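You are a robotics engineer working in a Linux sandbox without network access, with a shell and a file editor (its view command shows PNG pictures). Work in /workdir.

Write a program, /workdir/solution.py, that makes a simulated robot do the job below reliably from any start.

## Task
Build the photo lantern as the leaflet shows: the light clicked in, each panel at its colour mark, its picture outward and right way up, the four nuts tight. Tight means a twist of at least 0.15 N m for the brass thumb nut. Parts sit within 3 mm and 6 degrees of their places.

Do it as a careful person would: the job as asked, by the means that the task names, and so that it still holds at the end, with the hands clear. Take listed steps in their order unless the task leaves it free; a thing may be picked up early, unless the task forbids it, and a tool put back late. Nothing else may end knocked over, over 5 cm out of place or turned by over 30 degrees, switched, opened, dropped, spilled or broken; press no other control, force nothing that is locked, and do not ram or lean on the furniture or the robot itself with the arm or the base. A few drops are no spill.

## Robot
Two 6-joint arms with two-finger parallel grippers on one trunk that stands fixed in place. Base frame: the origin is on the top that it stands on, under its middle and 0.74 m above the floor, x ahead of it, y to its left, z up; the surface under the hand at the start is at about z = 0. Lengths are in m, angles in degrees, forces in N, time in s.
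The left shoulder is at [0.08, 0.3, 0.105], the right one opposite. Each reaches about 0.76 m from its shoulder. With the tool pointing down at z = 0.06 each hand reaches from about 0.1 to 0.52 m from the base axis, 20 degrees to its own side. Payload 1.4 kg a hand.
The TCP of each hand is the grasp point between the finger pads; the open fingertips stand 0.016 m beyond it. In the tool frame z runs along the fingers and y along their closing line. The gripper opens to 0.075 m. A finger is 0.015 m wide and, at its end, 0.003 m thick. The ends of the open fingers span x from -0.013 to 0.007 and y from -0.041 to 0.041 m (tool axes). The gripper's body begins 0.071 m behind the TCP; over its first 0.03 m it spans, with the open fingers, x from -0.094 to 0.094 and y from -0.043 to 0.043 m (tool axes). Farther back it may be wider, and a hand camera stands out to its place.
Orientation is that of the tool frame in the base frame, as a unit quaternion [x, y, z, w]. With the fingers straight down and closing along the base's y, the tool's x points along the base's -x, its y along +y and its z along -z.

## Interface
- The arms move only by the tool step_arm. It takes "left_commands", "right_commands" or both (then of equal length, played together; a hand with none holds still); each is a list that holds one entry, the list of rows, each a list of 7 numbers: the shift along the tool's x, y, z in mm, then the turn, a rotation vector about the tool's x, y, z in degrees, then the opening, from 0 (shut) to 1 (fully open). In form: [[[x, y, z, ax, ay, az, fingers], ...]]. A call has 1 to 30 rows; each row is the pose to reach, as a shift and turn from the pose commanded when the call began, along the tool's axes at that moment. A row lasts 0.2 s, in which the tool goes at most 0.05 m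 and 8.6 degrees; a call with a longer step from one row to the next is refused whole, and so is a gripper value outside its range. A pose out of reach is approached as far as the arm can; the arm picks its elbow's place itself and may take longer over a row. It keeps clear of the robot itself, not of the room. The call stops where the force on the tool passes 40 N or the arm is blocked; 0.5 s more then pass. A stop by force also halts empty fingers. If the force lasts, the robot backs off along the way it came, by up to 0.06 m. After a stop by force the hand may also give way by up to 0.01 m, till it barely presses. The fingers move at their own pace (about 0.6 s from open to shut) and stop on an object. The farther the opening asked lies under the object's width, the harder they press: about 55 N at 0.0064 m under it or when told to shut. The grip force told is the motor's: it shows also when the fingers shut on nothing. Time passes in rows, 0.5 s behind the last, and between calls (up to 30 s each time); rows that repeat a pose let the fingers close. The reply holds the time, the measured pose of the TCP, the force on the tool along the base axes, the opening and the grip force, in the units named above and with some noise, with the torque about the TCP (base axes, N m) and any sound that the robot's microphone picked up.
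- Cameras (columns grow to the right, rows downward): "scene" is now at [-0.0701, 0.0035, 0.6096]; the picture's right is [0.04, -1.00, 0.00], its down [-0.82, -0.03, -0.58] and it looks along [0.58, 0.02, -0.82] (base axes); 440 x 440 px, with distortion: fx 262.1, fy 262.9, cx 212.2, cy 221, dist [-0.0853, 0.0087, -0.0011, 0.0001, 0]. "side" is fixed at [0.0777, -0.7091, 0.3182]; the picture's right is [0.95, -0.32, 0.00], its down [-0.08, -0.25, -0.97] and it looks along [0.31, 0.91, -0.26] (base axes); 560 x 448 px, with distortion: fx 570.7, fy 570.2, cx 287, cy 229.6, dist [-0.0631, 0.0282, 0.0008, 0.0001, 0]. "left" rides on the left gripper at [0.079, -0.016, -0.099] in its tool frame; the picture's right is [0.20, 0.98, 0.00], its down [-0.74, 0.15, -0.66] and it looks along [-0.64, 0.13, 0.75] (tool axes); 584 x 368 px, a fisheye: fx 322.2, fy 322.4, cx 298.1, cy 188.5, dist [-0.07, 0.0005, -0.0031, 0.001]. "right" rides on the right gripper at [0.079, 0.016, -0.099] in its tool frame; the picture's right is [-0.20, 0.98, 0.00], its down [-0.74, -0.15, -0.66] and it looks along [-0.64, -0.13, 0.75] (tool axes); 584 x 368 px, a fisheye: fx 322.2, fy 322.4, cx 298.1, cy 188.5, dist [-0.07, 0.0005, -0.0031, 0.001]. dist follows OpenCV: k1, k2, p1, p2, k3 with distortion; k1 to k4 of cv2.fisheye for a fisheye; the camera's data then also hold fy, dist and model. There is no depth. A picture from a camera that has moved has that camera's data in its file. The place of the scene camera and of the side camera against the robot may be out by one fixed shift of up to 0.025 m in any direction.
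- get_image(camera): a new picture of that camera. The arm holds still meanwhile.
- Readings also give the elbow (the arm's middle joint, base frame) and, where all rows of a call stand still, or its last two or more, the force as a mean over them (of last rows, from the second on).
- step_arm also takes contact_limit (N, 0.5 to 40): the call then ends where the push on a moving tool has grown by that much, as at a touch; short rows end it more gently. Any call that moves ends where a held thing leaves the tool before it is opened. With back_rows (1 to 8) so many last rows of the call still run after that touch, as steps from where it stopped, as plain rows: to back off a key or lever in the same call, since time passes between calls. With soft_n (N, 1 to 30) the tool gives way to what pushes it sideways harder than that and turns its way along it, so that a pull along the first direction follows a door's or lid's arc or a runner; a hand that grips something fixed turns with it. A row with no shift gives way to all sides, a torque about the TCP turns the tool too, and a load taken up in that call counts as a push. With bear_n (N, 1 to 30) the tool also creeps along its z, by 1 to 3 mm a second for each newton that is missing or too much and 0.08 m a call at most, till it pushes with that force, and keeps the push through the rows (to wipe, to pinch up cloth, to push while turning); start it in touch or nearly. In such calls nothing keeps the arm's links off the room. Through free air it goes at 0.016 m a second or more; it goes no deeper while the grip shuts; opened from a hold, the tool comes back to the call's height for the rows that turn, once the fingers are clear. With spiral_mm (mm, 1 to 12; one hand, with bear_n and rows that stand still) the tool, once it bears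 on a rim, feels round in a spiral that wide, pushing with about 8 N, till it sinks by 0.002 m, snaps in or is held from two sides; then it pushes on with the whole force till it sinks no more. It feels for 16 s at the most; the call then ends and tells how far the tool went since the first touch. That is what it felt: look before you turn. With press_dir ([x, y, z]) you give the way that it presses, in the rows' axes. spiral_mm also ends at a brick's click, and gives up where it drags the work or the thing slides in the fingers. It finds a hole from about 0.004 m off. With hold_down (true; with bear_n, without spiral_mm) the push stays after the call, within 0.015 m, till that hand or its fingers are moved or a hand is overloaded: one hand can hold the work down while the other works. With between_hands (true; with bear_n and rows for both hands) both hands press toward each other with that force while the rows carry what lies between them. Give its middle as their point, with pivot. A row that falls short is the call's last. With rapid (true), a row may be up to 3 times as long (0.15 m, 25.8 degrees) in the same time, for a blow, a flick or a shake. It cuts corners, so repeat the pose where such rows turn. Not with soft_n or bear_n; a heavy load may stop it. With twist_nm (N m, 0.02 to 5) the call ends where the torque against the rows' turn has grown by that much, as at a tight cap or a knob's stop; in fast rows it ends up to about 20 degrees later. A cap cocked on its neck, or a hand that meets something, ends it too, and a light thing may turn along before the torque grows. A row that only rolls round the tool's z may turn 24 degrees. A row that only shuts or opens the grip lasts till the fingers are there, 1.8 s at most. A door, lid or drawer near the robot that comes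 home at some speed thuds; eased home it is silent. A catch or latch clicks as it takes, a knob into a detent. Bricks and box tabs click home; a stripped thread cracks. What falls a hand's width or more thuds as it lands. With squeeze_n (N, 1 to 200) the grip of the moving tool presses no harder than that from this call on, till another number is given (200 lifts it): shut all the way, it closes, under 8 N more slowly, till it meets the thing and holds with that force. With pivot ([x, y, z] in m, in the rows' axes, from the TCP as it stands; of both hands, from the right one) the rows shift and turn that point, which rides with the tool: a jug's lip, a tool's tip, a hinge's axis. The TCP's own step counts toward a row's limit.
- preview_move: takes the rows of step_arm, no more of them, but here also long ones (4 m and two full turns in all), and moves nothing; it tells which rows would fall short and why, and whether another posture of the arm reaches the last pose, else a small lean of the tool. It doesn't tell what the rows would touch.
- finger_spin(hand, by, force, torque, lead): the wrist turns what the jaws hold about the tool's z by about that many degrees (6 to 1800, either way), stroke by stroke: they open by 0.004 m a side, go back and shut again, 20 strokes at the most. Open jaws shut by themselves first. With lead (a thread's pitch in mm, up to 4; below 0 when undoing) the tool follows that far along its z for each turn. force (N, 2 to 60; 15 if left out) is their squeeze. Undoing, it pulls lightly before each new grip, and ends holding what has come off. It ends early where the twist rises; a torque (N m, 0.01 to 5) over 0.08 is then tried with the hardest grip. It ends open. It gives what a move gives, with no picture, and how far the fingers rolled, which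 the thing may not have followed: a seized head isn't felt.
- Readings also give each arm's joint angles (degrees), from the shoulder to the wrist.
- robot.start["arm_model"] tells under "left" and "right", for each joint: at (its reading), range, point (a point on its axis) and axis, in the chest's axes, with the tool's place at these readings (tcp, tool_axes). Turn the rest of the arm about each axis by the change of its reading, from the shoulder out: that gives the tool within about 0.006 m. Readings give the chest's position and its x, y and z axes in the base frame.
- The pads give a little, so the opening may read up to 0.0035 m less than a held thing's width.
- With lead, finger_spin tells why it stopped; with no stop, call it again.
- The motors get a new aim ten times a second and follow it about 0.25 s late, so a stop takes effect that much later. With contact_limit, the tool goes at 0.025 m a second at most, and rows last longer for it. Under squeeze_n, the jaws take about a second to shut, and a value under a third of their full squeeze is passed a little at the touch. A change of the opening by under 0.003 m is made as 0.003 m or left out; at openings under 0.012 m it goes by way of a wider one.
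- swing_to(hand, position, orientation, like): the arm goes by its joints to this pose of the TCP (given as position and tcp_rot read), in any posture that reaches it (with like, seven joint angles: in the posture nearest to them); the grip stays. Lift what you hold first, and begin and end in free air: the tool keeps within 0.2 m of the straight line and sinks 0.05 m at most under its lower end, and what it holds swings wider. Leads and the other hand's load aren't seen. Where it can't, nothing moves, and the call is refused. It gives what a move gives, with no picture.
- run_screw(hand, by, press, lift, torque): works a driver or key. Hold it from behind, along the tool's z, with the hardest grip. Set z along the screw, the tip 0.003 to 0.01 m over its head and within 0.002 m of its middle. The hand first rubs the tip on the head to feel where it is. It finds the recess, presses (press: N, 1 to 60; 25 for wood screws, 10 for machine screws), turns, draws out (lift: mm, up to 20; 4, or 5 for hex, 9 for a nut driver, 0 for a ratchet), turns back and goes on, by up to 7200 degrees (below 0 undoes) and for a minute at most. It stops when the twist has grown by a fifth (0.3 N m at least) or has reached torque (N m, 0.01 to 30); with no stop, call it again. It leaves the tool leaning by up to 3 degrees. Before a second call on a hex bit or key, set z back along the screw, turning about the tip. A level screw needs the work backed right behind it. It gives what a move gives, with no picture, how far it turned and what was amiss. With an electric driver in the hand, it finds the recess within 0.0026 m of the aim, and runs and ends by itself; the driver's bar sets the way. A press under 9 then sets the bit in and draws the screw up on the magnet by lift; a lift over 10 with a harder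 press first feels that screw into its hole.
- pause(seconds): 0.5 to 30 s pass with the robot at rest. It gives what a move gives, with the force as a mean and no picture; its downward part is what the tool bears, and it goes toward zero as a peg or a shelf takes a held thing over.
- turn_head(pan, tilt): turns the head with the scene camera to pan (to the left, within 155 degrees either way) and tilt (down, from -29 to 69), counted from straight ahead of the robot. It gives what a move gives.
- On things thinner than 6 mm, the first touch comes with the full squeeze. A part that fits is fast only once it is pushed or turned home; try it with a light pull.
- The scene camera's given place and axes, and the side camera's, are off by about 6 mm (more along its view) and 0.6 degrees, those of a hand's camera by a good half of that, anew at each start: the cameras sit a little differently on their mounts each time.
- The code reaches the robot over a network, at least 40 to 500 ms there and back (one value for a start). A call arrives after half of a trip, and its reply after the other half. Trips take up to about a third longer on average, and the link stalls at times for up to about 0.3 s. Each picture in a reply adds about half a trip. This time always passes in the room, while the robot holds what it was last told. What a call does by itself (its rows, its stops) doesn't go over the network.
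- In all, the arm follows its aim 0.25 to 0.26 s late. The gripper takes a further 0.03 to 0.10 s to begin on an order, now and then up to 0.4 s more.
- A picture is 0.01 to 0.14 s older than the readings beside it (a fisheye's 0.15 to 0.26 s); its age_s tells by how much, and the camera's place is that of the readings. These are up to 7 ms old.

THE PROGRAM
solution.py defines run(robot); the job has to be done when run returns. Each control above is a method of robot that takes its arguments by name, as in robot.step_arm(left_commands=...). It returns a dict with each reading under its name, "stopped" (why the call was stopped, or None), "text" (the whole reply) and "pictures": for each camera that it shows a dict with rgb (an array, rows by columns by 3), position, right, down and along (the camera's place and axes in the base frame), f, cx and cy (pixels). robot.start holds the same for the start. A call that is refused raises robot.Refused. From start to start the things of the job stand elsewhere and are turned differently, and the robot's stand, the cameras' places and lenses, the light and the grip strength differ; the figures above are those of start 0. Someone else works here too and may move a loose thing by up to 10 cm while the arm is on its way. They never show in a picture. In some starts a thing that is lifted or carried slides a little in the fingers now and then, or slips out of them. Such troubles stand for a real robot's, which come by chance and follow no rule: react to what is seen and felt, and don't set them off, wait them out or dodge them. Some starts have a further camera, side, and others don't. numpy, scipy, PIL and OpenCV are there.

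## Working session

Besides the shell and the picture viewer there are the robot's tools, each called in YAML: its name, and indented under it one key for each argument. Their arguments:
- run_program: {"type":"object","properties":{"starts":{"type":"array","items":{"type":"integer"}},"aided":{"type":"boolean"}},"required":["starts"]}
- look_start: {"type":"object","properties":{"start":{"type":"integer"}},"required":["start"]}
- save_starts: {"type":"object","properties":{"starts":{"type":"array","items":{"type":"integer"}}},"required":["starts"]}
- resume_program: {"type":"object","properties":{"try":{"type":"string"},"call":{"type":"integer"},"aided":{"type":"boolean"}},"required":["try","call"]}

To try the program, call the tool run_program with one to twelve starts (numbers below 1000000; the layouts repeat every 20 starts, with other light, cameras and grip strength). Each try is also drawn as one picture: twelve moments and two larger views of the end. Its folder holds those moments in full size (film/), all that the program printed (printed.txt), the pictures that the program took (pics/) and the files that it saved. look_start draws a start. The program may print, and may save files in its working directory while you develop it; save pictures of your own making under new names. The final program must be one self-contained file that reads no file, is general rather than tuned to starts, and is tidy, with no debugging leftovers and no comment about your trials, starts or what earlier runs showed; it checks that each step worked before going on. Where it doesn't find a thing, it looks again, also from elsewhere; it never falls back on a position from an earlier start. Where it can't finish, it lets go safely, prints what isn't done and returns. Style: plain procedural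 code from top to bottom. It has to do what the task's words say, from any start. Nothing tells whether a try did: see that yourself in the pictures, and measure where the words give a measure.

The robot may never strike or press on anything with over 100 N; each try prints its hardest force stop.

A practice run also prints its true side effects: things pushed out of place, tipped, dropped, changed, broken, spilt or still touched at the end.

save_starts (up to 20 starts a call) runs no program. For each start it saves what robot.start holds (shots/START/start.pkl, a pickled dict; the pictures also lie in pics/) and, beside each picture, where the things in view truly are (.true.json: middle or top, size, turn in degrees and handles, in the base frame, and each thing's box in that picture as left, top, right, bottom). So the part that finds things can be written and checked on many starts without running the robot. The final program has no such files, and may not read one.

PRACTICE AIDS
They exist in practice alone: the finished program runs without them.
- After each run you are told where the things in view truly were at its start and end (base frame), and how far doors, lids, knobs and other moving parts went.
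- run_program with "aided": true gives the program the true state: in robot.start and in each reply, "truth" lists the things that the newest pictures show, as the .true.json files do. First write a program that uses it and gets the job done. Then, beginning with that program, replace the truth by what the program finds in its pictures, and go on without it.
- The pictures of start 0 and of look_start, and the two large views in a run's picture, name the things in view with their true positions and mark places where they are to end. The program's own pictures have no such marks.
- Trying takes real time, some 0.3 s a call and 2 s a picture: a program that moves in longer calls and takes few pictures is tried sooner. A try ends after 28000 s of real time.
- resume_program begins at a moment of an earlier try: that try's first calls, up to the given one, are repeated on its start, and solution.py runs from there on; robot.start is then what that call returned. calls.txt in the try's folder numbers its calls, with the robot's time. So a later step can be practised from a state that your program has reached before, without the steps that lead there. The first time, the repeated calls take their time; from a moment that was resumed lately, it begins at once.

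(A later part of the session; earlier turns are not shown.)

```bash
cd /workdir && cat src/steps.py src/nuts.py src/seek.py src/dbg.py src/exp8.py src/exp9.py
```

```text
# ---------------------------------------------------------------- the steps of the leaflet

POST_TOP = FLOOR + POST_HEIGHT


def on_base(T, height=0.0):
    return place_of("base") @ lifted(T, height)


def back_off(name, T):
    """Lifts the held thing clear after a miss, which may have shifted the base."""
    glide(things[name]["hand"], holding(name, lifted(T, 9)))
    loosen("base", BASE_PLAY)


def check_place(name, goal, sigma, tolerance=2.0):
    """Looks at a part with both cameras; it must be at its goal."""
    put(name, on_base(goal), sigma, middle=things[name]["shape"]["centre"])
    seen = observe(HANDS, name, doubt=(0.5, 0.5, 8, 1, 1, 1))
    off = difference(place_of(name), on_base(goal))
    log("PLACED", name, seen, off)  #DBG
    if not seen or np.abs(off[:3]).max() > tolerance or np.abs(off[3:5]).max() > 4:
        raise Failed("the %s doesn't sit in its place" % name)


def set_light():
    start = place_of("light")
    options = []
    for lean in (15, 22, 30, 38):
        for hand in sorted(HANDS, key=lambda h: np.linalg.norm(foot_of(h) - start[:3, 3])):
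            for end in range(-180, 180, 15):
                for yaw in bearing(hand, start[:3, 3]) + np.array([0, -40, 40]):
                    if abs(wrap(end - bearing(hand, (0, 0)))) < 80:
                        G = inv(pose(R=start)) @ grip((0, 0, 15.5), yaw, lean)
                        options.append((hand, G, pose((0, 0, BASE_TOP), turn(end - yaw) @ start[:3, :3])))
    hand, G, goal = choose_grip("light", options, 52, 35, 115, ("board", "base"))
    pick(hand, "light", G, 44, 35, (3, 3, 0.2, 0.2, 0.2, 0.1), False)
    glide(hand, lifted(tool(hand), 35), 8)
    travel(hand, holding("light", on_base(goal, 115)))
    sight([look(hand)], "light", in_tool_axes("light", SLIDE))
    glide(hand, holding("light", on_base(goal, CARRY)))
    go_and_watch(other(hand), (0, 0, 45), ["light", "base"])
    measure_held("light")
    for _ in range(5):
        if sink("light", lambda: on_base(goal, RING_TOP - BASE_TOP), [(0, 0, 0)], (0.5, 0.5), 5) > 0.9:
            break
        back_off("light", on_base(goal, RING_TOP - BASE_TOP))
    let_go("light", (1, 1, 1, 1, 1, 0.1), 22, 7)
    log("light", difference(place_of("light"), on_base(goal)))  #DBG
    return hand, goal


def click_light(hand, goal):
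    """Presses the middle of the light with the shut fingers until it clicks."""
    tip = np.array([0, 0, FINGER_PROFILE[0, 0]])
    top = pose(on_base(goal, 25.5)[:3, 3], tool(hand)) @ pose(-tip)
    glide(hand, lifted(top, 14), jaws=6)
    learn_sag(hand)
    link["heard"] = ""
    glide(hand, lifted(top, -3), 4)
    log("   on light", difference(tool(hand), top))  #DBG
    for force in (12, 19, 25, 30, 34):
        press(hand, tip, force, 3)
        log("   press", force, difference(tool(hand), top), arms[hand]["force"])  #DBG
        if "heard" in link["heard"] or np.linalg.norm(difference(tool(hand), top)[:3]) > 6 + force / 2:
            break
    ease(hand)
    glide(hand, lifted(top, 30), 8)
    glide(hand, lifted(top, 100), jaws=40)
    put("light", on_base(goal), (0.5, 0.5, 2, 2, 2, 0.1))
    loosen("base", BASE_PLAY)
    check_place("light", goal, (0.5, 0.5, 2, 2, 2, 0.1))


def fit_post(name, rod):
    options = [(hand, grip((0, 0, height), yaw, lean), pose((*rod, FLOOR), turn(end - yaw)))
               for lean in (22, 28, 34, 40, 46) for height in (64, 54) for hand in HANDS
               for yaw in (0, -90, 90) for end in (0, -90, 90)]
    entry = ROD_TOP - FLOOR
    hand, G, goal = choose_grip(name, options, 32, 40, entry + CARRY, ("base",))
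    pick(hand, name, G, 20, 45, (1, 1, 0.2, 0.3, 0.3, 2), True)
    bring(name, 28, on_base(goal), entry, ["base"])
    for _ in range(5):
        if sink(name, lambda: on_base(goal, entry), [(0, 0, 0)], (0.7, 0.7), 8) > 4:
            break
        back_off(name, on_base(goal, entry))
    else:
        raise Failed("the %s didn't go onto its rod" % name)
    if not lower(name, on_base(goal)):
        raise Failed("the %s stuck on its rod" % name)
    let_go(name, (0.6, 0.6, 2, 0.3, 0.3, 1.5), 75)
    check_place(name, goal, (0.6, 0.6, 0.5, 0.4, 0.4, 2))


def slots_for(goal):
    """The two posts at a panel's goal, and the panel's pose with its foot level in the mouths of their slots."""
    posts, mouths = [], []
    for y in (-45, 45):
        rod = carry(on_base(goal), (0, y, 0))
        posts.append(min(POSTS, key=lambda post: np.linalg.norm(place_of(post)[:3, 3] - rod)))
        T = place_of(posts[-1])
        inward = np.round(T[:3, :3].T @ on_base(goal)[:3, 1] * -np.sign(y))
        mouths.append(carry(T, inward * 8 + (0, 0, POST_HEIGHT)))
    along = mouths[1] - mouths[0]
    return posts, pose((mouths[0] + mouths[1]) / 2, turn(np.degrees(np.arctan2(-along[0], along[1]))))


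def fit_panel(name, colour):
    """One corner goes into its slot first, well short of the slot's back; pushed there, it lets the other in."""
    goal = pose(R=turn(SIDES[colour])) @ pose((45, 0, BASE_TOP))
    options = [(hand, grip((0, 0, PANEL_HEIGHT - depth), yaw, lean), goal)
               for lean in (24, 30, 36, 42, 48) for depth in (16, 26) for hand in HANDS[::-1] for yaw in (90, -90)]
    entry = POST_TOP - BASE_TOP
    posts = slots_for(goal)[0]
    hand, G, _ = choose_grip(name, options, 16, 30, entry + CARRY, ("base", *posts))
    pick(hand, name, G, 3, 32, (1, 1.5, 0.2, 0.2, 1.5, 1), True)
    bring(name, 26, on_base(goal), entry, posts)
    near = -np.sign(G[1, 2])
    corner = np.array([0, near * 38.4, 0])

    def tilted(inward, height, tilt):
        return slots_for(goal)[1] @ pose(corner + (0, -near * inward, height), rot((-near * tilt, 0, 0))) @ pose(-corner)

    for attempt in range(5):
        depth = sink(name, lambda: tilted(1.3, 0, 4.5), [corner, -corner], [(0.3, 0.9), (0.6, 9)], 4.5, posts)
        if depth < 2.5 and attempt:
            wiggle(name, tilted(1.3, -4.5, 4.5), (2.5, 0.5, 0), 0)
            depth = -off_goal(name, tilted(1.3, 0, 4.5), corner)[2]
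        if depth > 2.5:
            glide(hand, holding(name, tilted(-1.5, -5, 4.5)), 1)
            log("   pushed", difference(place_of(name), tilted(0, -5, 4.5)), arms[hand]["force"])  #DBG
            follow(hand, [need(hand, holding(name, tilted(-1.5, -5 - k * 0.5, 4.5 - k * 0.5))) for k in range(1, 10)])
            for spin in (0, 2, 3.5):
                if spin:
                    wiggle(name, tilted(-1.5, -7, 0), (0.5, 1, 0), spin, corner)
                depth = -off_goal(name, tilted(0, 0, 0), -corner)[2]
                log("   second", spin, depth, difference(place_of(name), tilted(0, 0, 0)), arms[hand]["force"])  #DBG
                if depth > 5:
                    break
            if depth > 5:
                break
        back_off(name, tilted(1.3, 0, 4.5))
        for post in posts:
            loosen(post, (0.5, 0.5, 0, 0.3, 0.3, 1.5))
    else:
        raise Failed("the %s panel didn't go into its slots" % colour)
    measure_held(name, posts)
    if not lower(name, on_base(goal)):
        raise Failed("the %s panel stuck in its slots" % colour)
    let_go(name, (0.6, 0.6, 2, 0.3, 0.3, 1.5), 50)
    for post in posts:
        loosen(post, (0.5, 0.5, 0, 0.3, 0.3, 1.5))
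    check_place(name, goal, (0.7, 0.7, 1.5, 0.4, 0.5, 0.7))


def fit_roof():
    start = place_of("roof")
    options = [(hand, grip((0, 0, 29), yaw, lean), pose((0, 0, POST_TOP), turn(end)))
               for lean in (18, 26, 34) for hand in HANDS for off in (0, 20, -20, 40, -40, 60, -60)
               for yaw in [bearing(hand, start[:3, 3]) + off - rvec(start)[2]]
               for end in (0, 90, 180, 270) if abs(wrap(end + yaw - bearing(hand, (0, 0)))) < 50]
    entry = ROD_TOP - POST_TOP
    hand, G, goal = choose_grip("roof", options, 32, 35, entry + CARRY, ("base",))
    pick(hand, "roof", G, 20, 35, (2, 2, 1, 1, 1, 2), False)
    bring("roof", 30, on_base(goal), entry, ["base"])
    holes = np.c_[RODS, np.zeros(4)]
    for _ in range(5):
        if sink("roof", lambda: on_base(goal, entry), holes, (0.9, 0.9), 9) > 5:
            break
        back_off("roof", on_base(goal, entry))
    else:
        raise Failed("the roof didn't go onto the rods")
    if not lower("roof", on_base(goal)):
        raise Failed("the roof stuck on the rods")
    let_go("roof", (0.6, 0.6, 2, 0.3, 0.3, 1.5), 35)
    check_place("roof", goal, (0.8, 0.8, 1, 0.5, 0.5, 0.8))


# ---------------------------------------------------------------- the nuts

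KNURL = np.array([0, 0, 12.5])
ROOF_TOP = POST_TOP + ROOF_PLATE


def at_rod(rod, height, yaw, lean):
    """The tool's pose with its pads on the knurl of a nut whose foot is at this height on a rod."""
    return on_base(pose((*rod, height))) @ grip(KNURL, yaw, lean)


def arc(hand, rod, height, lean, first, last, step, near):
    path = []
    for yaw in np.linspace(first, last, int(abs(last - first) / step) + 2)[1:]:
        near = need(hand, at_rod(rod, height, yaw, lean), near)
        path.append(near)
    return path


def twist(hand):
    """The torque about the upright with which the joints lean on what is held, in N m, and their force in N."""
    arm = arms[hand]
    lag = arm["aim"] - arm["sag"] - arm["q"]
    J = jacobian(hand, arm["q"], PAD)
    J[:3] = np.degrees(J[:3]) / 1000
    wrench = np.linalg.solve(J.T, (lag - np.clip(lag, -FRICTION, FRICTION)) * STIFFNESS)
    return wrench


def stroke(hand, rod, height, lean, now, first, last, squeeze, step):
    """Opens the fingers, swings them back round the rod to the bearing first, grips and turns to last."""
    here = [arms[hand]["goal"]] * 2
    back = arc(hand, rod, height, lean, now, first, max(step, 14), here[0])
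    forth = arc(hand, rod, height, lean, first, last, step, back[-1])
    jaws = [NUT_WIDTH + 9] * (len(here + back) + 1) + [NUT_WIDTH - squeeze] * (len(forth) + 2)
    play(hand, lead_along(hand, here + back + back[-1:] * 3 + forth), jaws, rapid=True)


# ---------------------------------------------------------------- finding the loose parts

CELL, MAP_HEIGHT = 2.0, 16.0
MAP = np.stack(np.meshgrid(np.arange(-260, 240, CELL), np.arange(-470, 471, CELL), indexing="ij"), -1)


def table_map(pic, T):
    """A picture with the kit at T in its camera, redrawn as a map of the table: red, green and blue."""
    image = sample(pic["rgb"], project(pic, carry(T, np.dstack([MAP, np.full(MAP.shape[:2], MAP_HEIGHT)]))))
    return cv2.split(image.astype(np.float32) + 6)


def shifted(image, x, y):
    return sample(image, np.indices(image.shape).transpose(1, 2, 0)[..., ::-1] + np.array([y, x]) / CELL)


def blob_score(image, radius, around):
    """How far round spots stand out from nearly all their surroundings."""
    outside = np.sort([shifted(cv2.GaussianBlur(image, (0, 0), 1.2), x, y) for x, y in ring(0, 0, around, 10)], 0)
    return cv2.GaussianBlur(image, (0, 0), radius / CELL / 2) - outside[-3]


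def nut_score(red, green, blue):
    brass = (green - blue) / (green + blue) * np.clip((red / green - 1) * 8, 0, 1) * np.clip(green / red * 5 - 2, 0, 1)
    return blob_score(brass, 9, 20) / 0.16, 0 * red


def light_score(red, green, blue):
    white = np.log(np.minimum(green, blue))
    return blob_score(np.maximum(white, np.median(white[90:200, 80:390])), 17, 33) / 0.3, 0 * red


def roof_score(red, green, blue):
    """How well a brown square, at its best turn, stands out along its rim."""
    brown = cv2.GaussianBlur(np.minimum((red - green) / (red + green), (green - blue) / (green + blue)), (0, 0), 1)
    scores = []
    for yaw in range(0, 90, 5):
        rim = [(R @ (54, y), R @ (66, y)) for R in (turn(yaw + k * 90)[:2, :2] for k in range(4)) for y in (-45, 0, 45)]
        total = sum(np.clip((shifted(brown, *a) - shifted(brown, *b)) / 0.05, -0.5, 1) for a, b in rim)
        scores.append(cv2.GaussianBlur(total / 7, (0, 0), 1.5))
    return np.max(scores, 0), np.argmax(scores, 0) * 5.0


def ground_at(x, y, margin=0.0):
    """The height of the mat or the table."""
    return MAT_TOP if abs(x - 22.2) < 135 + margin and abs(y) < 320 + margin else 0.0


def spots_in(pic, T, score_of, height, apart):
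    """The places (x, y, turn) at which a kind of part seems to lie, the likeliest first; known things don't count."""
    score, yaw = score_of(*table_map(pic, T))
    known = [(thing["shape"], T @ place_of(name)) for name, thing in things.items() if name != "room"]
    eye = inv(T)[:3, 3]
    spots = []
    while score.max() > 1 and len(spots) < 8:
        cell = np.unravel_index(score.argmax(), score.shape)
        way = (*MAP[cell], MAP_HEIGHT) - eye
        point = eye + way * (ground_at(*MAP[cell], height) + height - eye[2]) / way[2]
        around = carry(T, np.c_[ring(*point[:2], height / 2, 8), np.full(8, point[2])])
        shown = in_picture(pic, project(pic, around)) & ~hidden(around, known, margin=1)
        if shown.sum() > 3 and distance(point[None], things["room"]["shape"]) > 0:
            spots.append(np.r_[point[:2], yaw[cell], score[cell]])
        score[np.linalg.norm(MAP - MAP[cell], axis=2) < apart] = 0
    return spots


def overview():
    """Swings both arms aside and takes a picture with the head's camera; gives it with the kit's pose in it."""
    for hand in HANDS:
        rest(hand, 40)
    pic = dict(link["robot"].get_image(camera="scene")["pictures"]["scene"])
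    return pic, align_scene(pic)


def ways_to_lie(name, x, y, yaw):
    """The poses in which a part seen at x, y can rest, the usual one first."""
    levels = dict.fromkeys(ground_at(x, y, margin) for margin in (0, 8, -8))
    if name == "roof":
        return [pose((x, y, ground_at(x, y, 20)), turn(yaw))]
    poses = [pose((x, y, z)) for z in levels]
    if name in NUTS:
        poses += [pose((x, y, z + NUT_HEIGHT), rot((180, 0, 0))) for z in levels]
        poses += [pose((x, y, z + NUT_WIDTH / 2), turn(way) @ rot((0, 90, 0))) @ pose((0, 0, -10))
                  for z in levels for way in range(0, 360, 30)]
    return poses


def put_loose(name, T):
    """Notes a part as lying at about T; it is surer of its height and slope than of its place."""
    shape, middle = (nut_shape(), 10) if name in NUTS else (light_shape(), 10) if name == "light" else (roof_shape(), 5)
    at_edge = ground_at(*T[:2, 3], shape["radius"] / 2) != ground_at(*T[:2, 3], -shape["radius"] / 2)
    slope = 4 if at_edge else 0.4
    spin = 3 if name == "roof" else 10 if abs(T[2, 2]) < 0.5 else 0.1
    R = np.kron(np.eye(2), T[:3, :3])
    put(name, T, R.T @ np.diag(np.square([4, 4, slope / 2, slope, slope, spin])) @ R, None, shape, (0, 0, middle))


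def survey(names):
    """Notes where the head's camera shows the named loose parts; gives the likely spots for each."""
    pic, T = overview()
    spots = {}
    for name in names:
        things.pop(name, None)
    for kind, *looks in (("roof", roof_score, 6, 90), ("light", light_score, 19, 40), ("nut", nut_score, 13, 21)):
        sought = [name for name in names if name.startswith(kind)]
        if sought:
            found = spots_in(pic, T, *looks)
            log("   survey", kind, np.array(found))  #DBG
            for k, name in enumerate(sought):
                spots[name] = found[k:] + found[:k]
                if k < len(found):
                    put_loose(name, ways_to_lie(name, *found[k][:3])[0])
    return spots


def inspect(name, spot):
    """Looks closely at a spot for the part and for the way it lies; True if it is there."""
    poses = ways_to_lie(name, *spot[:3])
    put_loose(name, poses[0])
    for hand in sorted(HANDS, key=lambda hand: np.linalg.norm(foot_of(hand)[:2] - spot[:2])):
        rest(other(hand))
        if not go_and_watch(hand, poses[0][:3, 3] + (0, 0, 12), [name], (), (150, 180, 220, 270, 330)):
            continue
        pic = look(hand)
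        sight([pic], "board")
        blockers = all_but(blockers_for(hand), name)
        shares = []
        for T in poses:
            put_loose(name, T)
            shares.append(match([(pic, blockers)], name)[0])
        log("   inspect", name, np.array(shares))  #DBG
        put_loose(name, poses[int(np.argmax(shares))])
        if max(shares) > 0.55 and sight([pic], name):
            return True
    return False


import pickle, os, time
np.set_printoptions(suppress=True, linewidth=220, precision=2)
DBG = {"calls": [], "pics": 0, "sights": []}
def log(*a):
    with open(DBG.get("logfile", "log.txt"), "a") as f: print(f"[{len(DBG['calls'])+DBG.get('first',0)}]", *a, file=f)
def log_reply(hand, reply):
    extra = [l for l in reply["text"].split("\n") if l and not l.startswith(("time", "left_", "right_", "chest", "head", "left joints", "right joints"))]
    if extra: log("   TEXT", extra)
def log_pic(pic):
    pic["n"] = len(DBG["calls"]) + DBG.get("first", 0)
def log_sight(name, views, z, L, share, count, good):
    log("   sight", "".join(v[0]["hand"][0] for v in views), name, "ok" if good else "BAD", f"{share:.2f} {count} z2={z@z:.1f}", (L @ z)[:6].round(1))
    for view in views:
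        if "hook" in DBG: DBG["hook"](view[0], name, view, z, good)
def truth(word):
    for c in DBG["calls"][::-1]:
        if c[2].get("truth"): return [o for o in c[2]["truth"] if word in o["name"]]
    return [o for o in link["robot"].start.get("truth", []) if word in o["name"]]
class Recorder:
    def __init__(s, robot): s.r = robot; s.start = robot.start; s.Refused = robot.Refused
    def __getattr__(s, k):
        def call(**kw):
            r = getattr(s.r, k)(**kw); DBG["calls"].append((k, kw, r)); return r
        return call
def checkpoint(tag):
    if "hook" in DBG: return
    pickle.dump(dict(arms=arms, belief=belief, things=things, link={k: v for k, v in link.items() if k not in ("robot", "reply")}, n=len(DBG["calls"]) + DBG.get("first", 0)), open(f"cp_{tag}.pkl", "wb"))
    log("CHECKPOINT", tag)
def restore(robot, path):
    c = pickle.load(open(path, "rb")); arms.update(c["arms"]); belief.update(c["belief"]); things.update(c["things"]); link.update(c["link"]); link["robot"] = robot; DBG["first"] = c["n"]
def run(robot):
    rec = Recorder(robot); link["robot"] = rec
    try: main(rec)
    except BaseException:
        import traceback; log(traceback.format_exc()); print(traceback.format_exc()[-600:])
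    finally:
        if "hook" not in DBG: pickle.dump((dict(robot.start), DBG["calls"]), open("log.pkl", "wb"))
def rough(word):
    return [carry(from_robot(), np.array(o['centre'])*1000) for o in truth(word)]
def get(name,also=()):
    spots=survey([name,*also])
    for s in spots[name]:
        if inspect(name,s):return
    raise Failed('no '+name)
def retry(name,f,also=()):
    for k in range(3):
        get(name,also)
        try:return f()
        except Failed as e:
            log('FAILED',e)
            if things[name]['hand']:raise
def panel_of(colour):
    return PANELS[np.linalg.norm(STANDS-dict(blue=(92,-152),red=(92,-260),yellow=(26,-152),green=(26,-260))[colour],axis=1).argmin()]
def main(robot):
    find_kit(robot);checkpoint('kit')
    click_light(*retry('light',set_light,['roof']+NUTS));checkpoint('light')
    for k,rod in zip((1,2,0,3),RODS[[3,0,2,1]]):
        fit_post('post %d'%k,rod);checkpoint('post%d'%k)
    for c in ('blue','green','yellow','red'):
        fit_panel(panel_of(c),c);checkpoint(c)
    retry('roof',fit_roof);checkpoint('roof')
full=main
def nut_truth():
    return [(np.round(carry(from_robot(), np.array(o['centre'])*1000),1),o.get('yaw'),o.get('tilt')) for o in truth('nut') if o['centre'][2]>.05]+[(o['centre'],o['yaw']) for o in truth('lantern base')]
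def main(robot):
    if truth('lantern base')[0]['centre'][1]<0: return full(robot)
    find_kit(robot);checkpoint('kit')
    rod=RODS[2];b=bearing('right',rod);lean=24
    def take():
        sp=survey(['roof','light']+NUTS)['nut 0']
        s=min(sp[:4],key=lambda s:abs(s[0]+90)+abs(s[1]+170))
        k=min(NUTS,key=lambda n:np.linalg.norm(place_of(n)[:2,3]-s[:2]));things.pop(k)
        assert inspect('nut 0' if k=='nut 0' else k,s)
        things['nut']=things.pop(k);belief['blocks']['nut']=belief['blocks'].pop(k);c=place_of('nut')[:3,3]
        options=[('right',grip(KNURL,yaw,lean),pose((*rod,ROOF_TOP),turn(b+45-yaw))) for yaw in bearing('right',c)+np.array([0,20,-20,40,-40,60,-60,90,-90])]
        hand,G,goal=choose_grip('nut',options,36,30,8+CARRY,('base','board'))
        pick(hand,'nut',G,NUT_WIDTH,30,(2,2,.3,.3,.3,.1),False)
        return hand,G,goal
    for k in range(3):
        try:hand,G,goal=take();break
        except (Failed,AssertionError) as e:log('FAILED',e);things.pop('nut',None)
    bring('nut',25,on_base(goal),8,['base'])
    checkpoint('over')
    for _ in range(3):
        d=sink('nut',lambda:on_base(goal,8),[(0,0,0)],(.6,.6),7)
        observe(['left'],'nut');log('nut',d,nut_truth())
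        if d>1:break
        back_off('nut',on_base(goal,8))
    checkpoint('sunk')
    z=place_of('nut')[2,3]
    follow(hand,[need(hand,holding('nut',pose((*rod,z-4),turn(-a)@goal[:3,:3]))) for a in range(5,91,5)])
    observe(['left'],'nut');log('turned',place_of('nut')[2,3],twist(hand),nut_truth())
    checkpoint('turned')
    ease(hand);put('nut',place_of('nut'),(.5,.5,1,1,1,.1));set_jaws(hand,32)
    observe(['left'],'nut');log('free',place_of('nut')[2,3],nut_truth())
    for k in range(14):
        z=place_of('nut')[2,3]
        stroke(hand,rod,z-1,lean,b-45,b+45,b-45,1.8,7.5 if k<4 else 14)
        w=twist(hand);loosen('nut',(.3,.3,1,.3,.3,.1));observe(['left'],'nut');log('stroke',k,place_of('nut')[2,3],w,arms[hand]['gap'],DBG['calls'][-2][2].get('right_gripper_force'),nut_truth())
    set_jaws(hand,34);glide(hand,lifted(tool(hand),30))
def nut_truth():
    return [(np.round(o['centre'],4)[2],o.get('yaw'),o.get('tilt')) for o in truth('nut') if o['centre'][2]>.05]+[(o['centre'],o['yaw'],o.get('tilt')) for o in truth('lantern base')]
def main(robot):
    restore(robot,'/workdir/runs/014_start0/cp_turned.pkl')
    hand='right';rod=RODS[2];b=bearing('right',rod);lean=24
    ease(hand);put('nut',place_of('nut'),(.5,.5,1,1,1,.1));set_jaws(hand,32)
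    observe(['left'],'nut');log('free',place_of('nut')[2,3],nut_truth())
    for k in range(16):
        z=place_of('nut')[2,3];y=tool(hand)[:3,1];now=np.degrees(np.arctan2(-y[0],y[1]))
        try:stroke(hand,rod,z-1.5,lean,now,b+60,b-60,4.5,7.5 if k<3 else 14)
        except Failed as e:log('FAILED',e)
        r=DBG['calls'][-1][2];w=twist(hand);A=arms[hand]
        loosen('nut',(.3,.3,1,.3,.3,.1));observe(['left'],'nut')
        log('stroke',k,place_of('nut')[:3,3],w,A['aim']-A['sag']-A['q'],r['right_gripper_force'],r['right_contact_force'],r['right_ft_torque'],nut_truth())
    checkpoint('run')
    set_jaws(hand,34);glide(hand,lifted(tool(hand),30))
```

```bash
cd /workdir && cat src/find.py src/fit.py
```

```text
# ---------------------------------------------------------------- finding the kit

def colour_masks(pic):
    """Where a picture shows each of the four colours of the marks and panels."""
    hue, saturation, light = cv2.split(cv2.cvtColor(pic["rgb"], cv2.COLOR_RGB2HSV).astype(int))
    masks = {"green": (hue > 38) & (hue < 88) & (saturation > 70),
             "blue": (hue > 98) & (hue < 130) & (saturation > 70),
             "red": ((hue < 6) | (hue > 170)) & (saturation > 140),
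             "yellow": (hue > 18) & (hue < 33) & (saturation > 165)}
    return {colour: (mask & (light > 25)).astype(np.float32) for colour, mask in masks.items()}


def mark_score(masks, pixels_of):
    """How well the four colour marks match, where pixels_of gives the pixels of a point of the base."""
    total = 0
    for colour, yaw in SIDES.items():
        mask = cv2.GaussianBlur(masks[colour], (0, 0), 1.2)
        on = sum(sample(mask, pixels_of(turn(yaw) @ (55.4, y, 26))) for y in np.linspace(-18, 18, 5)) / 5
        off = sum(sample(mask, pixels_of(turn(yaw) @ (x, y, 26))) for x in (36, 76) for y in (-10, 10)) / 4
        total = total + np.sqrt(np.maximum(on - off, 0))
    return total


def kit_in_scene(pic):
    """The base's pose in the robot's frame, roughly, from the head's camera; None if it isn't seen."""
    back, masks = inv(stated_pose(pic)), colour_masks(pic)
    grid = np.stack([*np.meshgrid(np.arange(120, 560, 4.0), np.arange(-300, 300, 4.0))], -1)
    grid = np.dstack([grid, 0 * grid[..., 0]])
    best = (1.6, None)
    for yaw in range(-42, 43, 6):
        score = mark_score(masks, lambda p: project(pic, carry(back, grid + turn(yaw) @ p)))
        if score.max() > best[0]:
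            best = (score.max(), pose(grid.reshape(-1, 3)[score.argmax()], turn(yaw)))
    log("kit in scene", best[0], None if best[1] is None else six(best[1]))  #DBG
    return best[1]


def align_scene(pic):
    """The kit's pose in the head's camera, from the edges of the board and the base."""
    T = inv(stated_pose(pic)) @ link["kit in scene"]
    views = [(pic, shape, lambda x: T @ nudge(x), []) for shape in (board_shape(), base_shape())]
    x, _, share, _ = fit(views, (8, 8, 12, 0.8, 0.8, 2), wide=True)
    log("   scene", share, x)  #DBG
    if share > 0.5:
        link["kit in scene"] = link["kit in scene"] @ nudge(x)
    return inv(stated_pose(pic)) @ link["kit in scene"]


def spot_base(pic):
    """Takes in where the colour marks lie in a hand's picture, however far from where they were expected."""
    hand = pic["hand"]
    shifts = np.stack(np.meshgrid(np.arange(-110, 111, 2.0), np.arange(-110, 111, 2.0)), -1)
    T = in_camera(hand, "base")
    score = mark_score(colour_masks(pic), lambda p: project(pic, carry(T, p)) + shifts)
    log("spot", hand, score.max(), shifts.reshape(-1, 2)[score.argmax()])  #DBG
    if score.max() < 1.8:
        return False
    found = project(pic, carry(T, (0, 0, 26))) + shifts.reshape(-1, 2)[score.argmax()]
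    for noise in (20.0, 5.0):
        def pixel(x):
            return project(pic, carry(in_camera(hand, "base", x), (0, 0, 26)))
        H = linearise(pixel, blocks_between(hand, "base"))
        condition(H, H @ belief["P"] @ H.T + noise ** 2 * np.eye(2), found - pixel(belief["x"]), np.zeros((2, 2)))
    return True


def sight_fingers(pic):
    """Learns from the open fingers in its picture how a hand's camera sits on its mount."""
    hand = pic["hand"]
    put("fingers", pose(), (0.5, 0.2, 0.5, 0.1, 0.1, 0.1), hand, open_fingers_shape(arms[hand]["gap"]))
    shape = things["fingers"]["shape"]
    T = in_camera(hand, "fingers")
    H = linearise(lambda x: six(inv(T) @ in_camera(hand, "fingers", x)), [hand + " mount", "fingers"])
    del things["fingers"]
    S = H @ belief["P"] @ H.T
    L = np.linalg.cholesky(S)
    z, cov, share, count = fit([(pic, shape, lambda z: T @ nudge(L @ z), [])], np.ones(6), reaches=(6, 4, 2), wide=True)
    log("   fingers", hand, share, count, L @ z)  #DBG
    if share > 0.75:
        condition(H, S, L @ z, L @ cov @ L.T)
    return share > 0.75


def calibrate(hand):
    """Learns an arm's errors from several views of the base."""
    side = SIDE_OF[hand]
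    ahead = bearing(hand, (0, 0))
    good, mounted = 0, sight_fingers(dict(link["robot"].start["pictures"][hand], hand=hand))
    for yaw, lean, spin, distance in ((0, 20, 0, 300), (10, 30, -45, 290), (-10, 30, 50, 290), (5, 14, 0, 250)):
        T = view_pose(hand, (0, 0, 26), facing(ahead + yaw * side, lean, spin * side), distance, 20)
        T[2, 3] = max(T[2, 3], 185)
        q, margin = reach(hand, T)
        if margin < 1:
            continue
        travel(hand, q)
        pic = look(hand)
        mounted = mounted or sight_fingers(pic)
        if good or spot_base(pic):
            good += bool(sight([pic], "base"))
            sight([pic], "board")
    log("calibrated", hand, good, *[value(hand + k) for k in (" mount", " joints", " foot")], value("kit"))  #DBG
    if good < 2:
        raise Failed("the base wasn't found with the %s hand's camera" % hand)


def find_kit(robot):
    set_up_arms(robot)
    kit = kit_in_scene(robot.start["pictures"]["scene"])
    link["kit in scene"] = kit
    align_scene(robot.start["pictures"]["scene"])
    set_up_belief(kit)
    put("base", pose(), np.full(6, 0.01), shape=base_shape(), middle=(0, 0, 50))
    put("board", pose(), (0.3, 0.3, 0.1, 0.03, 0.03, 0.1), shape=board_shape())
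    put("room", pose(), np.zeros(6), shape=room_shape([foot_of("left"), foot_of("right"), from_robot()[:3, 3]]))
    for k, pin in enumerate(PINS):
        put("post %d" % k, pose((*pin, MAT_TOP)), (0.8, 0.8, 0.2, 0.4, 0.4, 2), shape=post_shape(), middle=(0, 0, 45))
    for k, stand in enumerate(STANDS):
        put("panel %d" % k, pose((*stand, MAT_TOP), turn(180)), (1.2, 2, 0.2, 0.2, 2, 1), shape=panel_shape(),
            middle=(0, 0, 10))
    for hand in HANDS:
        now = tool(hand)
        glide(hand, pose(now[:3, 3] + (-6, 0, 45), rot((0, -12, 0)) @ now[:3, :3]), 20)
        follow(hand, joint_path(hand, arms[hand]["goal"], rest_joints(hand)))
    for hand in HANDS:
        calibrate(hand)
        rest(hand)
    put("room", pose(), np.zeros(6), shape=room_shape([foot_of("left"), foot_of("right"), from_robot()[:3, 3]]))


# ---------------------------------------------------------------- shapes and edge fitting

# Expected change of colour (brightness, red against blue, green) from outside to inside an edge.
ANY, BRIGHT, DARK = (0, 0, 0), (1, 0, 0), (-1, 0, 0)
WARM, COOL = (0.6, 0.8, 0), (-0.6, -0.8, 0)
# An edge may count only where it lies on the far or on the near side of its body.
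BOTH, FAR, NEAR = 0, 1, -1
GAMMA = 2.0
TINTS = {"red": (-0.2, 0.4, -0.9), "green": (0, -0.6, 0.8), "blue": (0, -1, 0), "yellow": (0.4, 0.7, 0.6)}


def new_shape():
    """Edge pieces (middle, half length, way inward, tint, side), barrels, domes, convex solids and points on them."""
    return {"edges": np.zeros((0, 13)), "barrels": [], "domes": [], "solids": [], "points": np.zeros((0, 3))}


def add_line(shape, a, b, inward=(0, 0, 0), tint=ANY, step=5.0, side=BOTH, margin=0.7):
    a, b = np.array(a, float), np.array(b, float)
    along = unit(b - a)
    length = np.linalg.norm(b - a) - 2 * margin
    n = max(1, round(length / step))
    rows = [[*(a + along * (margin + length * (k + 0.5) / n)), *(along * length / n / 2), *inward, *tint, side]
            for k in range(n)]
    shape["edges"] = np.vstack([shape["edges"], rows])


def add_outline(shape, corners, z, tint=ANY, step=5.0, side=BOTH):
    """A level outline whose corners run anticlockwise."""
    for a, b in zip(corners, np.roll(corners, -1, 0)):
        inward = unit(np.array([a[1] - b[1], b[0] - a[0], 0.0]))
        add_line(shape, (*a, z), (*b, z), inward, tint, step, side)


def add_circle(shape, x, y, z, r, tint=ANY, n=20, side=BOTH):
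    a = np.arange(n) * 2 * np.pi / n
    out = np.c_[np.cos(a), np.sin(a), 0 * a]
    along = np.c_[-np.sin(a), np.cos(a), 0 * a] * r * min(np.pi / n, 0.15)
    rows = np.c_[(x, y, z) + r * out, along, -out, np.tile((*tint, side), (n, 1))]
    shape["edges"] = np.vstack([shape["edges"], rows])


def add_solid(shape, corners):
    corners = np.array(corners, float)
    hull = ConvexHull(corners)
    shape["solids"].append(hull.equations[np.unique(hull.equations.round(4), axis=0, return_index=True)[1]])
    points = [corners[hull.vertices]]
    for a, b in {tuple(sorted(face[[k - 1, k]])) for face in hull.simplices for k in range(3)}:
        length = np.linalg.norm(corners[a] - corners[b])
        if length < 160:
            points.append(np.linspace(corners[a], corners[b], int(length / 5) + 2))
    points = np.vstack(points)
    points = points[np.unique((points / 4).round(), axis=0, return_index=True)[1]]
    shape["points"] = np.vstack([shape["points"], corners[hull.vertices], points])
    shape["centre"] = (shape["points"].min(0) + shape["points"].max(0)) / 2
    shape["radius"] = np.linalg.norm(shape["points"] - shape["centre"], axis=1).max()


def add_block(shape, corners, z0, z1):
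    add_solid(shape, [(*c, z) for c in corners for z in (z0, z1)])


def add_barrel(shape, x, y, z0, z1, r, tint=ANY, thin=False):
    """An upright cylinder; a thin one is measured by both its sides at once."""
    shape["barrels"].append((x, y, z0, z1, r, tint, thin))
    add_block(shape, ring(x, y, r, 8 if thin else 16), z0, z1)


def add_box(shape, corners, z0, z1, tint=ANY, step=6.0):
    """A block whose edges count wherever they make its silhouette."""
    low, high = (np.c_[corners, np.full(4, z)] for z in (z0, z1))
    for face in [low, high] + [np.array([low[k - 1], low[k], high[k], high[k - 1]]) for k in range(4)]:
        for k in range(4):
            add_line(shape, face[k - 1], face[k], unit(face[k - 2] - face[k - 1]), tint, step, FAR)
    add_block(shape, corners, z0, z1)


def ring(x, y, r, n=16):
    a = np.arange(n) * 2 * np.pi / n
    return np.c_[x + r * np.cos(a), y + r * np.sin(a)]


def rect(x, y, dx, dy):
    return np.array([(x + dx, y + dy), (x - dx, y + dy), (x - dx, y - dy), (x + dx, y - dy)], float)


def pieces(shape, eye):
    """All edge pieces as seen from eye, each with its half width if it is a thin barrel."""
    E = shape["edges"]
    E = E[((eye - E[:, :3]) * E[:, 6:9]).sum(1) * E[:, 12] >= 0]
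    rows = [np.c_[E[:, :12], np.zeros(len(E))]]
    for x, y, z0, z1, r, tint, thin in shape["barrels"]:
        d = max(np.hypot(eye[0] - x, eye[1] - y), r * 1.01)
        toward = np.array([eye[0] - x, eye[1] - y, 0]) / d
        side = np.array([-toward[1], toward[0], 0])
        n = max(1, round((z1 - z0 - 1.4) / 4))
        half = (z1 - z0 - 1.4) / n / 2
        for k in range(n):
            middle = np.array([x, y, z0 + 0.7 + half * (2 * k + 1)])
            if thin:
                rows.append([[*middle, 0, 0, half, *side, *tint, r]])
                continue
            for sign in (1, -1):
                out = toward * r / d + sign * side * np.sqrt(1 - (r / d) ** 2)
                rows.append([[*(middle + r * out), 0, 0, half, *-out, *tint, 0]])
    for z, r, height in shape["domes"]:
        size = np.array([r, r, height])
        far = (eye - (0, 0, z)) / size
        across = unit(np.cross(far, (0, 0, 1)))
        up = np.cross(across, unit(far))
        for a in np.linspace(-1.3, 1.3, 11):
            out = far / (far @ far) + (np.cos(a) * up + np.sin(a) * across) * np.sqrt(1 - 1 / (far @ far))
            along = (np.cos(a) * across - np.sin(a) * up) * size * 0.12
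            rows.append([[*((0, 0, z) + out * size), *along, *-unit(out / size), *ANY, 0]])
    return np.vstack(rows)


def hidden(points, blockers, margin=0.0, skip=0.0):
    """Which points (camera frame) lie behind a solid of the (shape, pose in the camera) blockers."""
    out = np.zeros(len(points), bool)
    far = np.linalg.norm(points, axis=1)
    for shape, T in blockers:
        eye = inv(T)[:3, 3]
        ways = (points / far[:, None]) @ T[:3, :3]
        for planes in shape["solids"]:
            height = planes[:, :3] @ eye + planes[:, 3] - margin
            slope = ways @ planes[:, :3].T
            cut = -height / np.where(np.abs(slope) < 1e-9, 1e-9, slope)
            enter = np.where(slope <= -1e-9, cut, 0).max(1)
            leave = np.where(slope > -1e-9, cut, 1e9).min(1)
            out |= (enter < leave) & (enter < far - skip)
    return out


def in_picture(pic, uv, border=4):
    rows, columns = pic["rgb"].shape[:2]
    inside = (uv[:, 0] > border) & (uv[:, 0] < columns - 1 - border)
    inside &= (uv[:, 1] > border) & (uv[:, 1] < rows - 1 - border)
    return inside & (np.hypot(uv[:, 0] - pic["cx"], uv[:, 1] - pic["cy"]) < 315)


def visible_pieces(pic, shape, T, blockers):
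    E = pieces(shape, inv(T)[:3, 3])
    X = carry(T, E[:, :3])
    keep = in_picture(pic, project(pic, X)) & (X[:, 2] > 10)
    E, X = E[keep], X[keep]
    thin = E[:, 12] > 0
    keep = ~hidden(X, blockers, margin=1.2, skip=4.0)
    keep[~thin] &= ~hidden(X[~thin], [(shape, T)], margin=-0.15)
    keep[thin] &= ~hidden(X[thin], [(shape, T)], margin=-0.15, skip=14.0)
    return E[keep]


def colours(pic):
    """The picture's light as brightness, red against blue, and green against both."""
    if "colours" not in pic:
        mix = np.array([[0.58, 0.58, 0.58], [0.9, 0, -0.9], [-0.55, 1.1, -0.55]], np.float32)
        pic["colours"] = cv2.transform((pic["rgb"].astype(np.float32) / 255) ** GAMMA, mix)
    return pic["colours"]


def contrast_gain(light):
    """Scales a step of light at this brightness so that shade and full light count alike."""
    level = (np.maximum(light, 0) / 1.74 + 0.002) ** (1 / GAMMA)
    return 255 / GAMMA * level ** (1 - GAMMA) * 150 / (444 * level + 50)


def piece_geometry(pic, E, T):
    """Pixel, half length, inward normal and half width of each piece in the picture."""
    uv = project(pic, carry(T, E[:, :3]))
    along = project(pic, carry(T, E[:, :3] + E[:, 3:6])) - uv
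    normal = unit(along)[:, ::-1] * (1, -1)
    inward = ((project(pic, carry(T, E[:, :3] + E[:, 6:9] * 0.5)) - uv) * normal).sum(1) * 2
    normal[inward < 0] *= -1
    return uv, along, normal, np.abs(inward) * E[:, 12]


def edge_profiles(pic, E, T, reach):
    """How strong an edge each piece finds at every half pixel along its normal."""
    uv, along, normal, width = piece_geometry(pic, E, T)
    offsets = np.arange(-2 * reach, 2 * reach + 1) * 0.5
    kernel = np.arange(-5, 6) * np.exp(-np.arange(-5, 6) ** 2 / 5.0)
    kernel = (kernel / np.abs(kernel).sum() * 2).astype(np.float32)[None]
    wide = np.arange(-2 * reach - 5, 2 * reach + 6) * 0.5

    def strength(rows, shift, sign):
        line = uv[rows, None] + normal[rows, None] * (wide[None] + shift[:, None])[..., None]
        profile = sum(sample(colours(pic), line + along[rows, None] * k) for k in (-0.8, -0.4, 0, 0.4, 0.8)) / 5
        slope = cv2.filter2D(profile, -1, kernel)[:, 5:-5] * sign
        tint = E[rows, None, 9:12]
        value = np.where(tint.any(2), np.maximum((slope * tint).sum(2), 0), np.linalg.norm(slope, axis=2))
        return value * contrast_gain(profile[..., 0].mean(1, keepdims=True))

    out = strength(np.arange(len(E)), -width, 1)
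    thin = np.nonzero(width > 0)[0]
    if len(thin):
        out[thin] = np.sqrt(out[thin] * strength(thin, width[thin], -1))
    return uv, normal, offsets, out


def find_edges(pic, E, T, reach):
    """For each piece: the edge's pixel, its normal, and how far it can be trusted (0 to 1)."""
    uv, normal, offsets, g = edge_profiles(pic, E, T, reach)
    left, middle, right = g[:, :-2], g[:, 1:-1], g[:, 2:]
    score = np.where((middle > left) & (middle >= right), middle / (middle + 25), 0)
    score *= np.exp(-0.7 * (offsets[1:-1] / reach) ** 2)
    best = score.argmax(1)
    rows = np.arange(len(E))
    a, b, c = left[rows, best], middle[rows, best], right[rows, best]
    shift = offsets[best + 1] + 0.25 * (a - c) / np.minimum(a - 2 * b + c, -1e-6)
    trust = np.clip((b - 4) / 12, 0, 1) * (score[rows, best] > 0)
    return uv + normal * np.where(trust > 0, shift, 0)[:, None], normal, trust


def edge_maps(pic, blur):
    """Edge strength (0 to 1) across eight directions, spread over blur pixels."""
    key = ("maps", blur)
    if key not in pic:
        if "slopes" not in pic:
            image = cv2.GaussianBlur(colours(pic), (0, 0), 1.0)
            scale = contrast_gain(cv2.blur(image[..., 0], (9, 9)))[..., None] / 3
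            dx, dy = cv2.Sobel(image, -1, 1, 0) * scale, cv2.Sobel(image, -1, 0, 1) * scale
            size = np.sqrt((dx * dx + dy * dy).sum(2))
            way = 0.5 * np.arctan2(2 * (dx * dy).sum(2), (dx * dx - dy * dy).sum(2))
            size = np.maximum(size - 4, 0)
            pic["slopes"] = [size / (size + 15) * np.cos(way - k * np.pi / 8) ** 8 for k in range(8)]
        pic[key] = np.array([cv2.GaussianBlur(m, (0, 0), blur) - 0.7 * cv2.GaussianBlur(m, (0, 0), 2 * blur + 3)
                             for m in pic["slopes"]], np.float32)
    return pic[key]


def search(views, x, sigma, tries=1500):
    """The parameters near x at which the shapes lie best on the pictures' edges, found by sampling."""
    n = len(x)
    parts = []
    for pic, shape, place, blockers in views:
        E = visible_pieces(pic, shape, place(x), blockers)
        if len(E):
            E = E[:: len(E) // 260 + 1]
            uv, _, normal, _ = piece_geometry(pic, E, place(x))
            moves = np.array([(project(pic, carry(place(x + d * 0.1), E[:, :3])) - uv) * 10
                              for d in np.diag(sigma)], np.float32)
            way = np.round(np.arctan2(normal[:, 1], normal[:, 0]) * 8 / np.pi).astype(int) % 8
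            parts.append((pic, uv.astype(np.float32), moves, way))
    if not parts:
        return x
    reach = max(np.sqrt((m ** 2).sum((0, 2)).mean()) for _, _, m, _ in parts)
    chance = np.random.default_rng(0)
    seeds = np.zeros((1, n))
    spread = 1.1
    for blur in [b for b in (6.0, 3.0) if reach > 2 * b] + [1.5, 1.0]:
        draws = chance.standard_normal((tries, n)) * spread * chance.uniform(0.3, 1.2, (tries, 1))
        guesses = np.vstack([seeds, seeds[chance.integers(len(seeds), size=tries)] + draws]).astype(np.float32)
        score = -0.002 * (guesses ** 2).sum(1) / blur
        for pic, uv, moves, way in parts:
            maps = edge_maps(pic, blur)
            at = uv + np.tensordot(guesses, moves, 1) + 0.5
            column = np.clip(at[..., 0], 0, maps.shape[2] - 1).astype(int)
            row = np.clip(at[..., 1], 0, maps.shape[1] - 1).astype(int)
            score += maps[way, row, column].sum(1) / sum(len(p[1]) for p in parts)
        seeds = guesses[np.argsort(-score)[:12]]
        spread = min(spread * 0.6, 1.2 * blur / reach)
    return x + seeds[0] * sigma


def fit(views, sigma, start=None, reaches=(4, 3, 2), wide=False):
    """Fits parameters x, each expected within its sigma of zero, so that shapes lie on edges.

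    A view is (picture, shape, place, blockers), where place(x) is the shape's pose in the camera.
    Returns x, its covariance, the share of edge pieces found and their number."""
    sigma = np.array(sigma, float)
    x = np.zeros(len(sigma)) if start is None else np.array(start, float)
    if wide:
        x = search(views, x, sigma)
    prior = np.diag(sigma ** -2.0)
    stiffness, share, count = prior, 0.0, 0
    for reach in reaches:
        marks = []
        for pic, shape, place, blockers in views:
            E = visible_pieces(pic, shape, place(x), blockers)
            if len(E):
                marks.append((pic, E[:, :3], place, *find_edges(pic, E, place(x), reach)))
        if not marks:
            break
        trust = np.concatenate([m[5] for m in marks])

        def misses(y):
            return np.concatenate([((project(pic, carry(place(y), P)) - uv) * normal).sum(1)
                                   for pic, P, place, uv, normal, _ in marks])

        first = misses(x)
        slope = np.array([(misses(x + d * 0.01) - first) / (d.sum() * 0.01) for d in np.diag(sigma)]).T
        step = np.zeros(len(x))
        for scale in np.geomspace(reach / 2, max(0.45, reach / 5), 6):
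            weight = trust / (1 + ((first + slope @ step) / scale) ** 2) ** 2 / 0.7 ** 2
            stiffness = slope.T @ (slope * weight[:, None]) + prior
            step = -np.linalg.solve(stiffness, slope.T @ (weight * first) + prior @ x)
        x = x + step
        found = (np.abs(first + slope @ step) < 0.9) & (trust > 0.15)
        share, count = found.mean(), int(found.sum())
    return x, np.linalg.inv(stiffness), share, count
```

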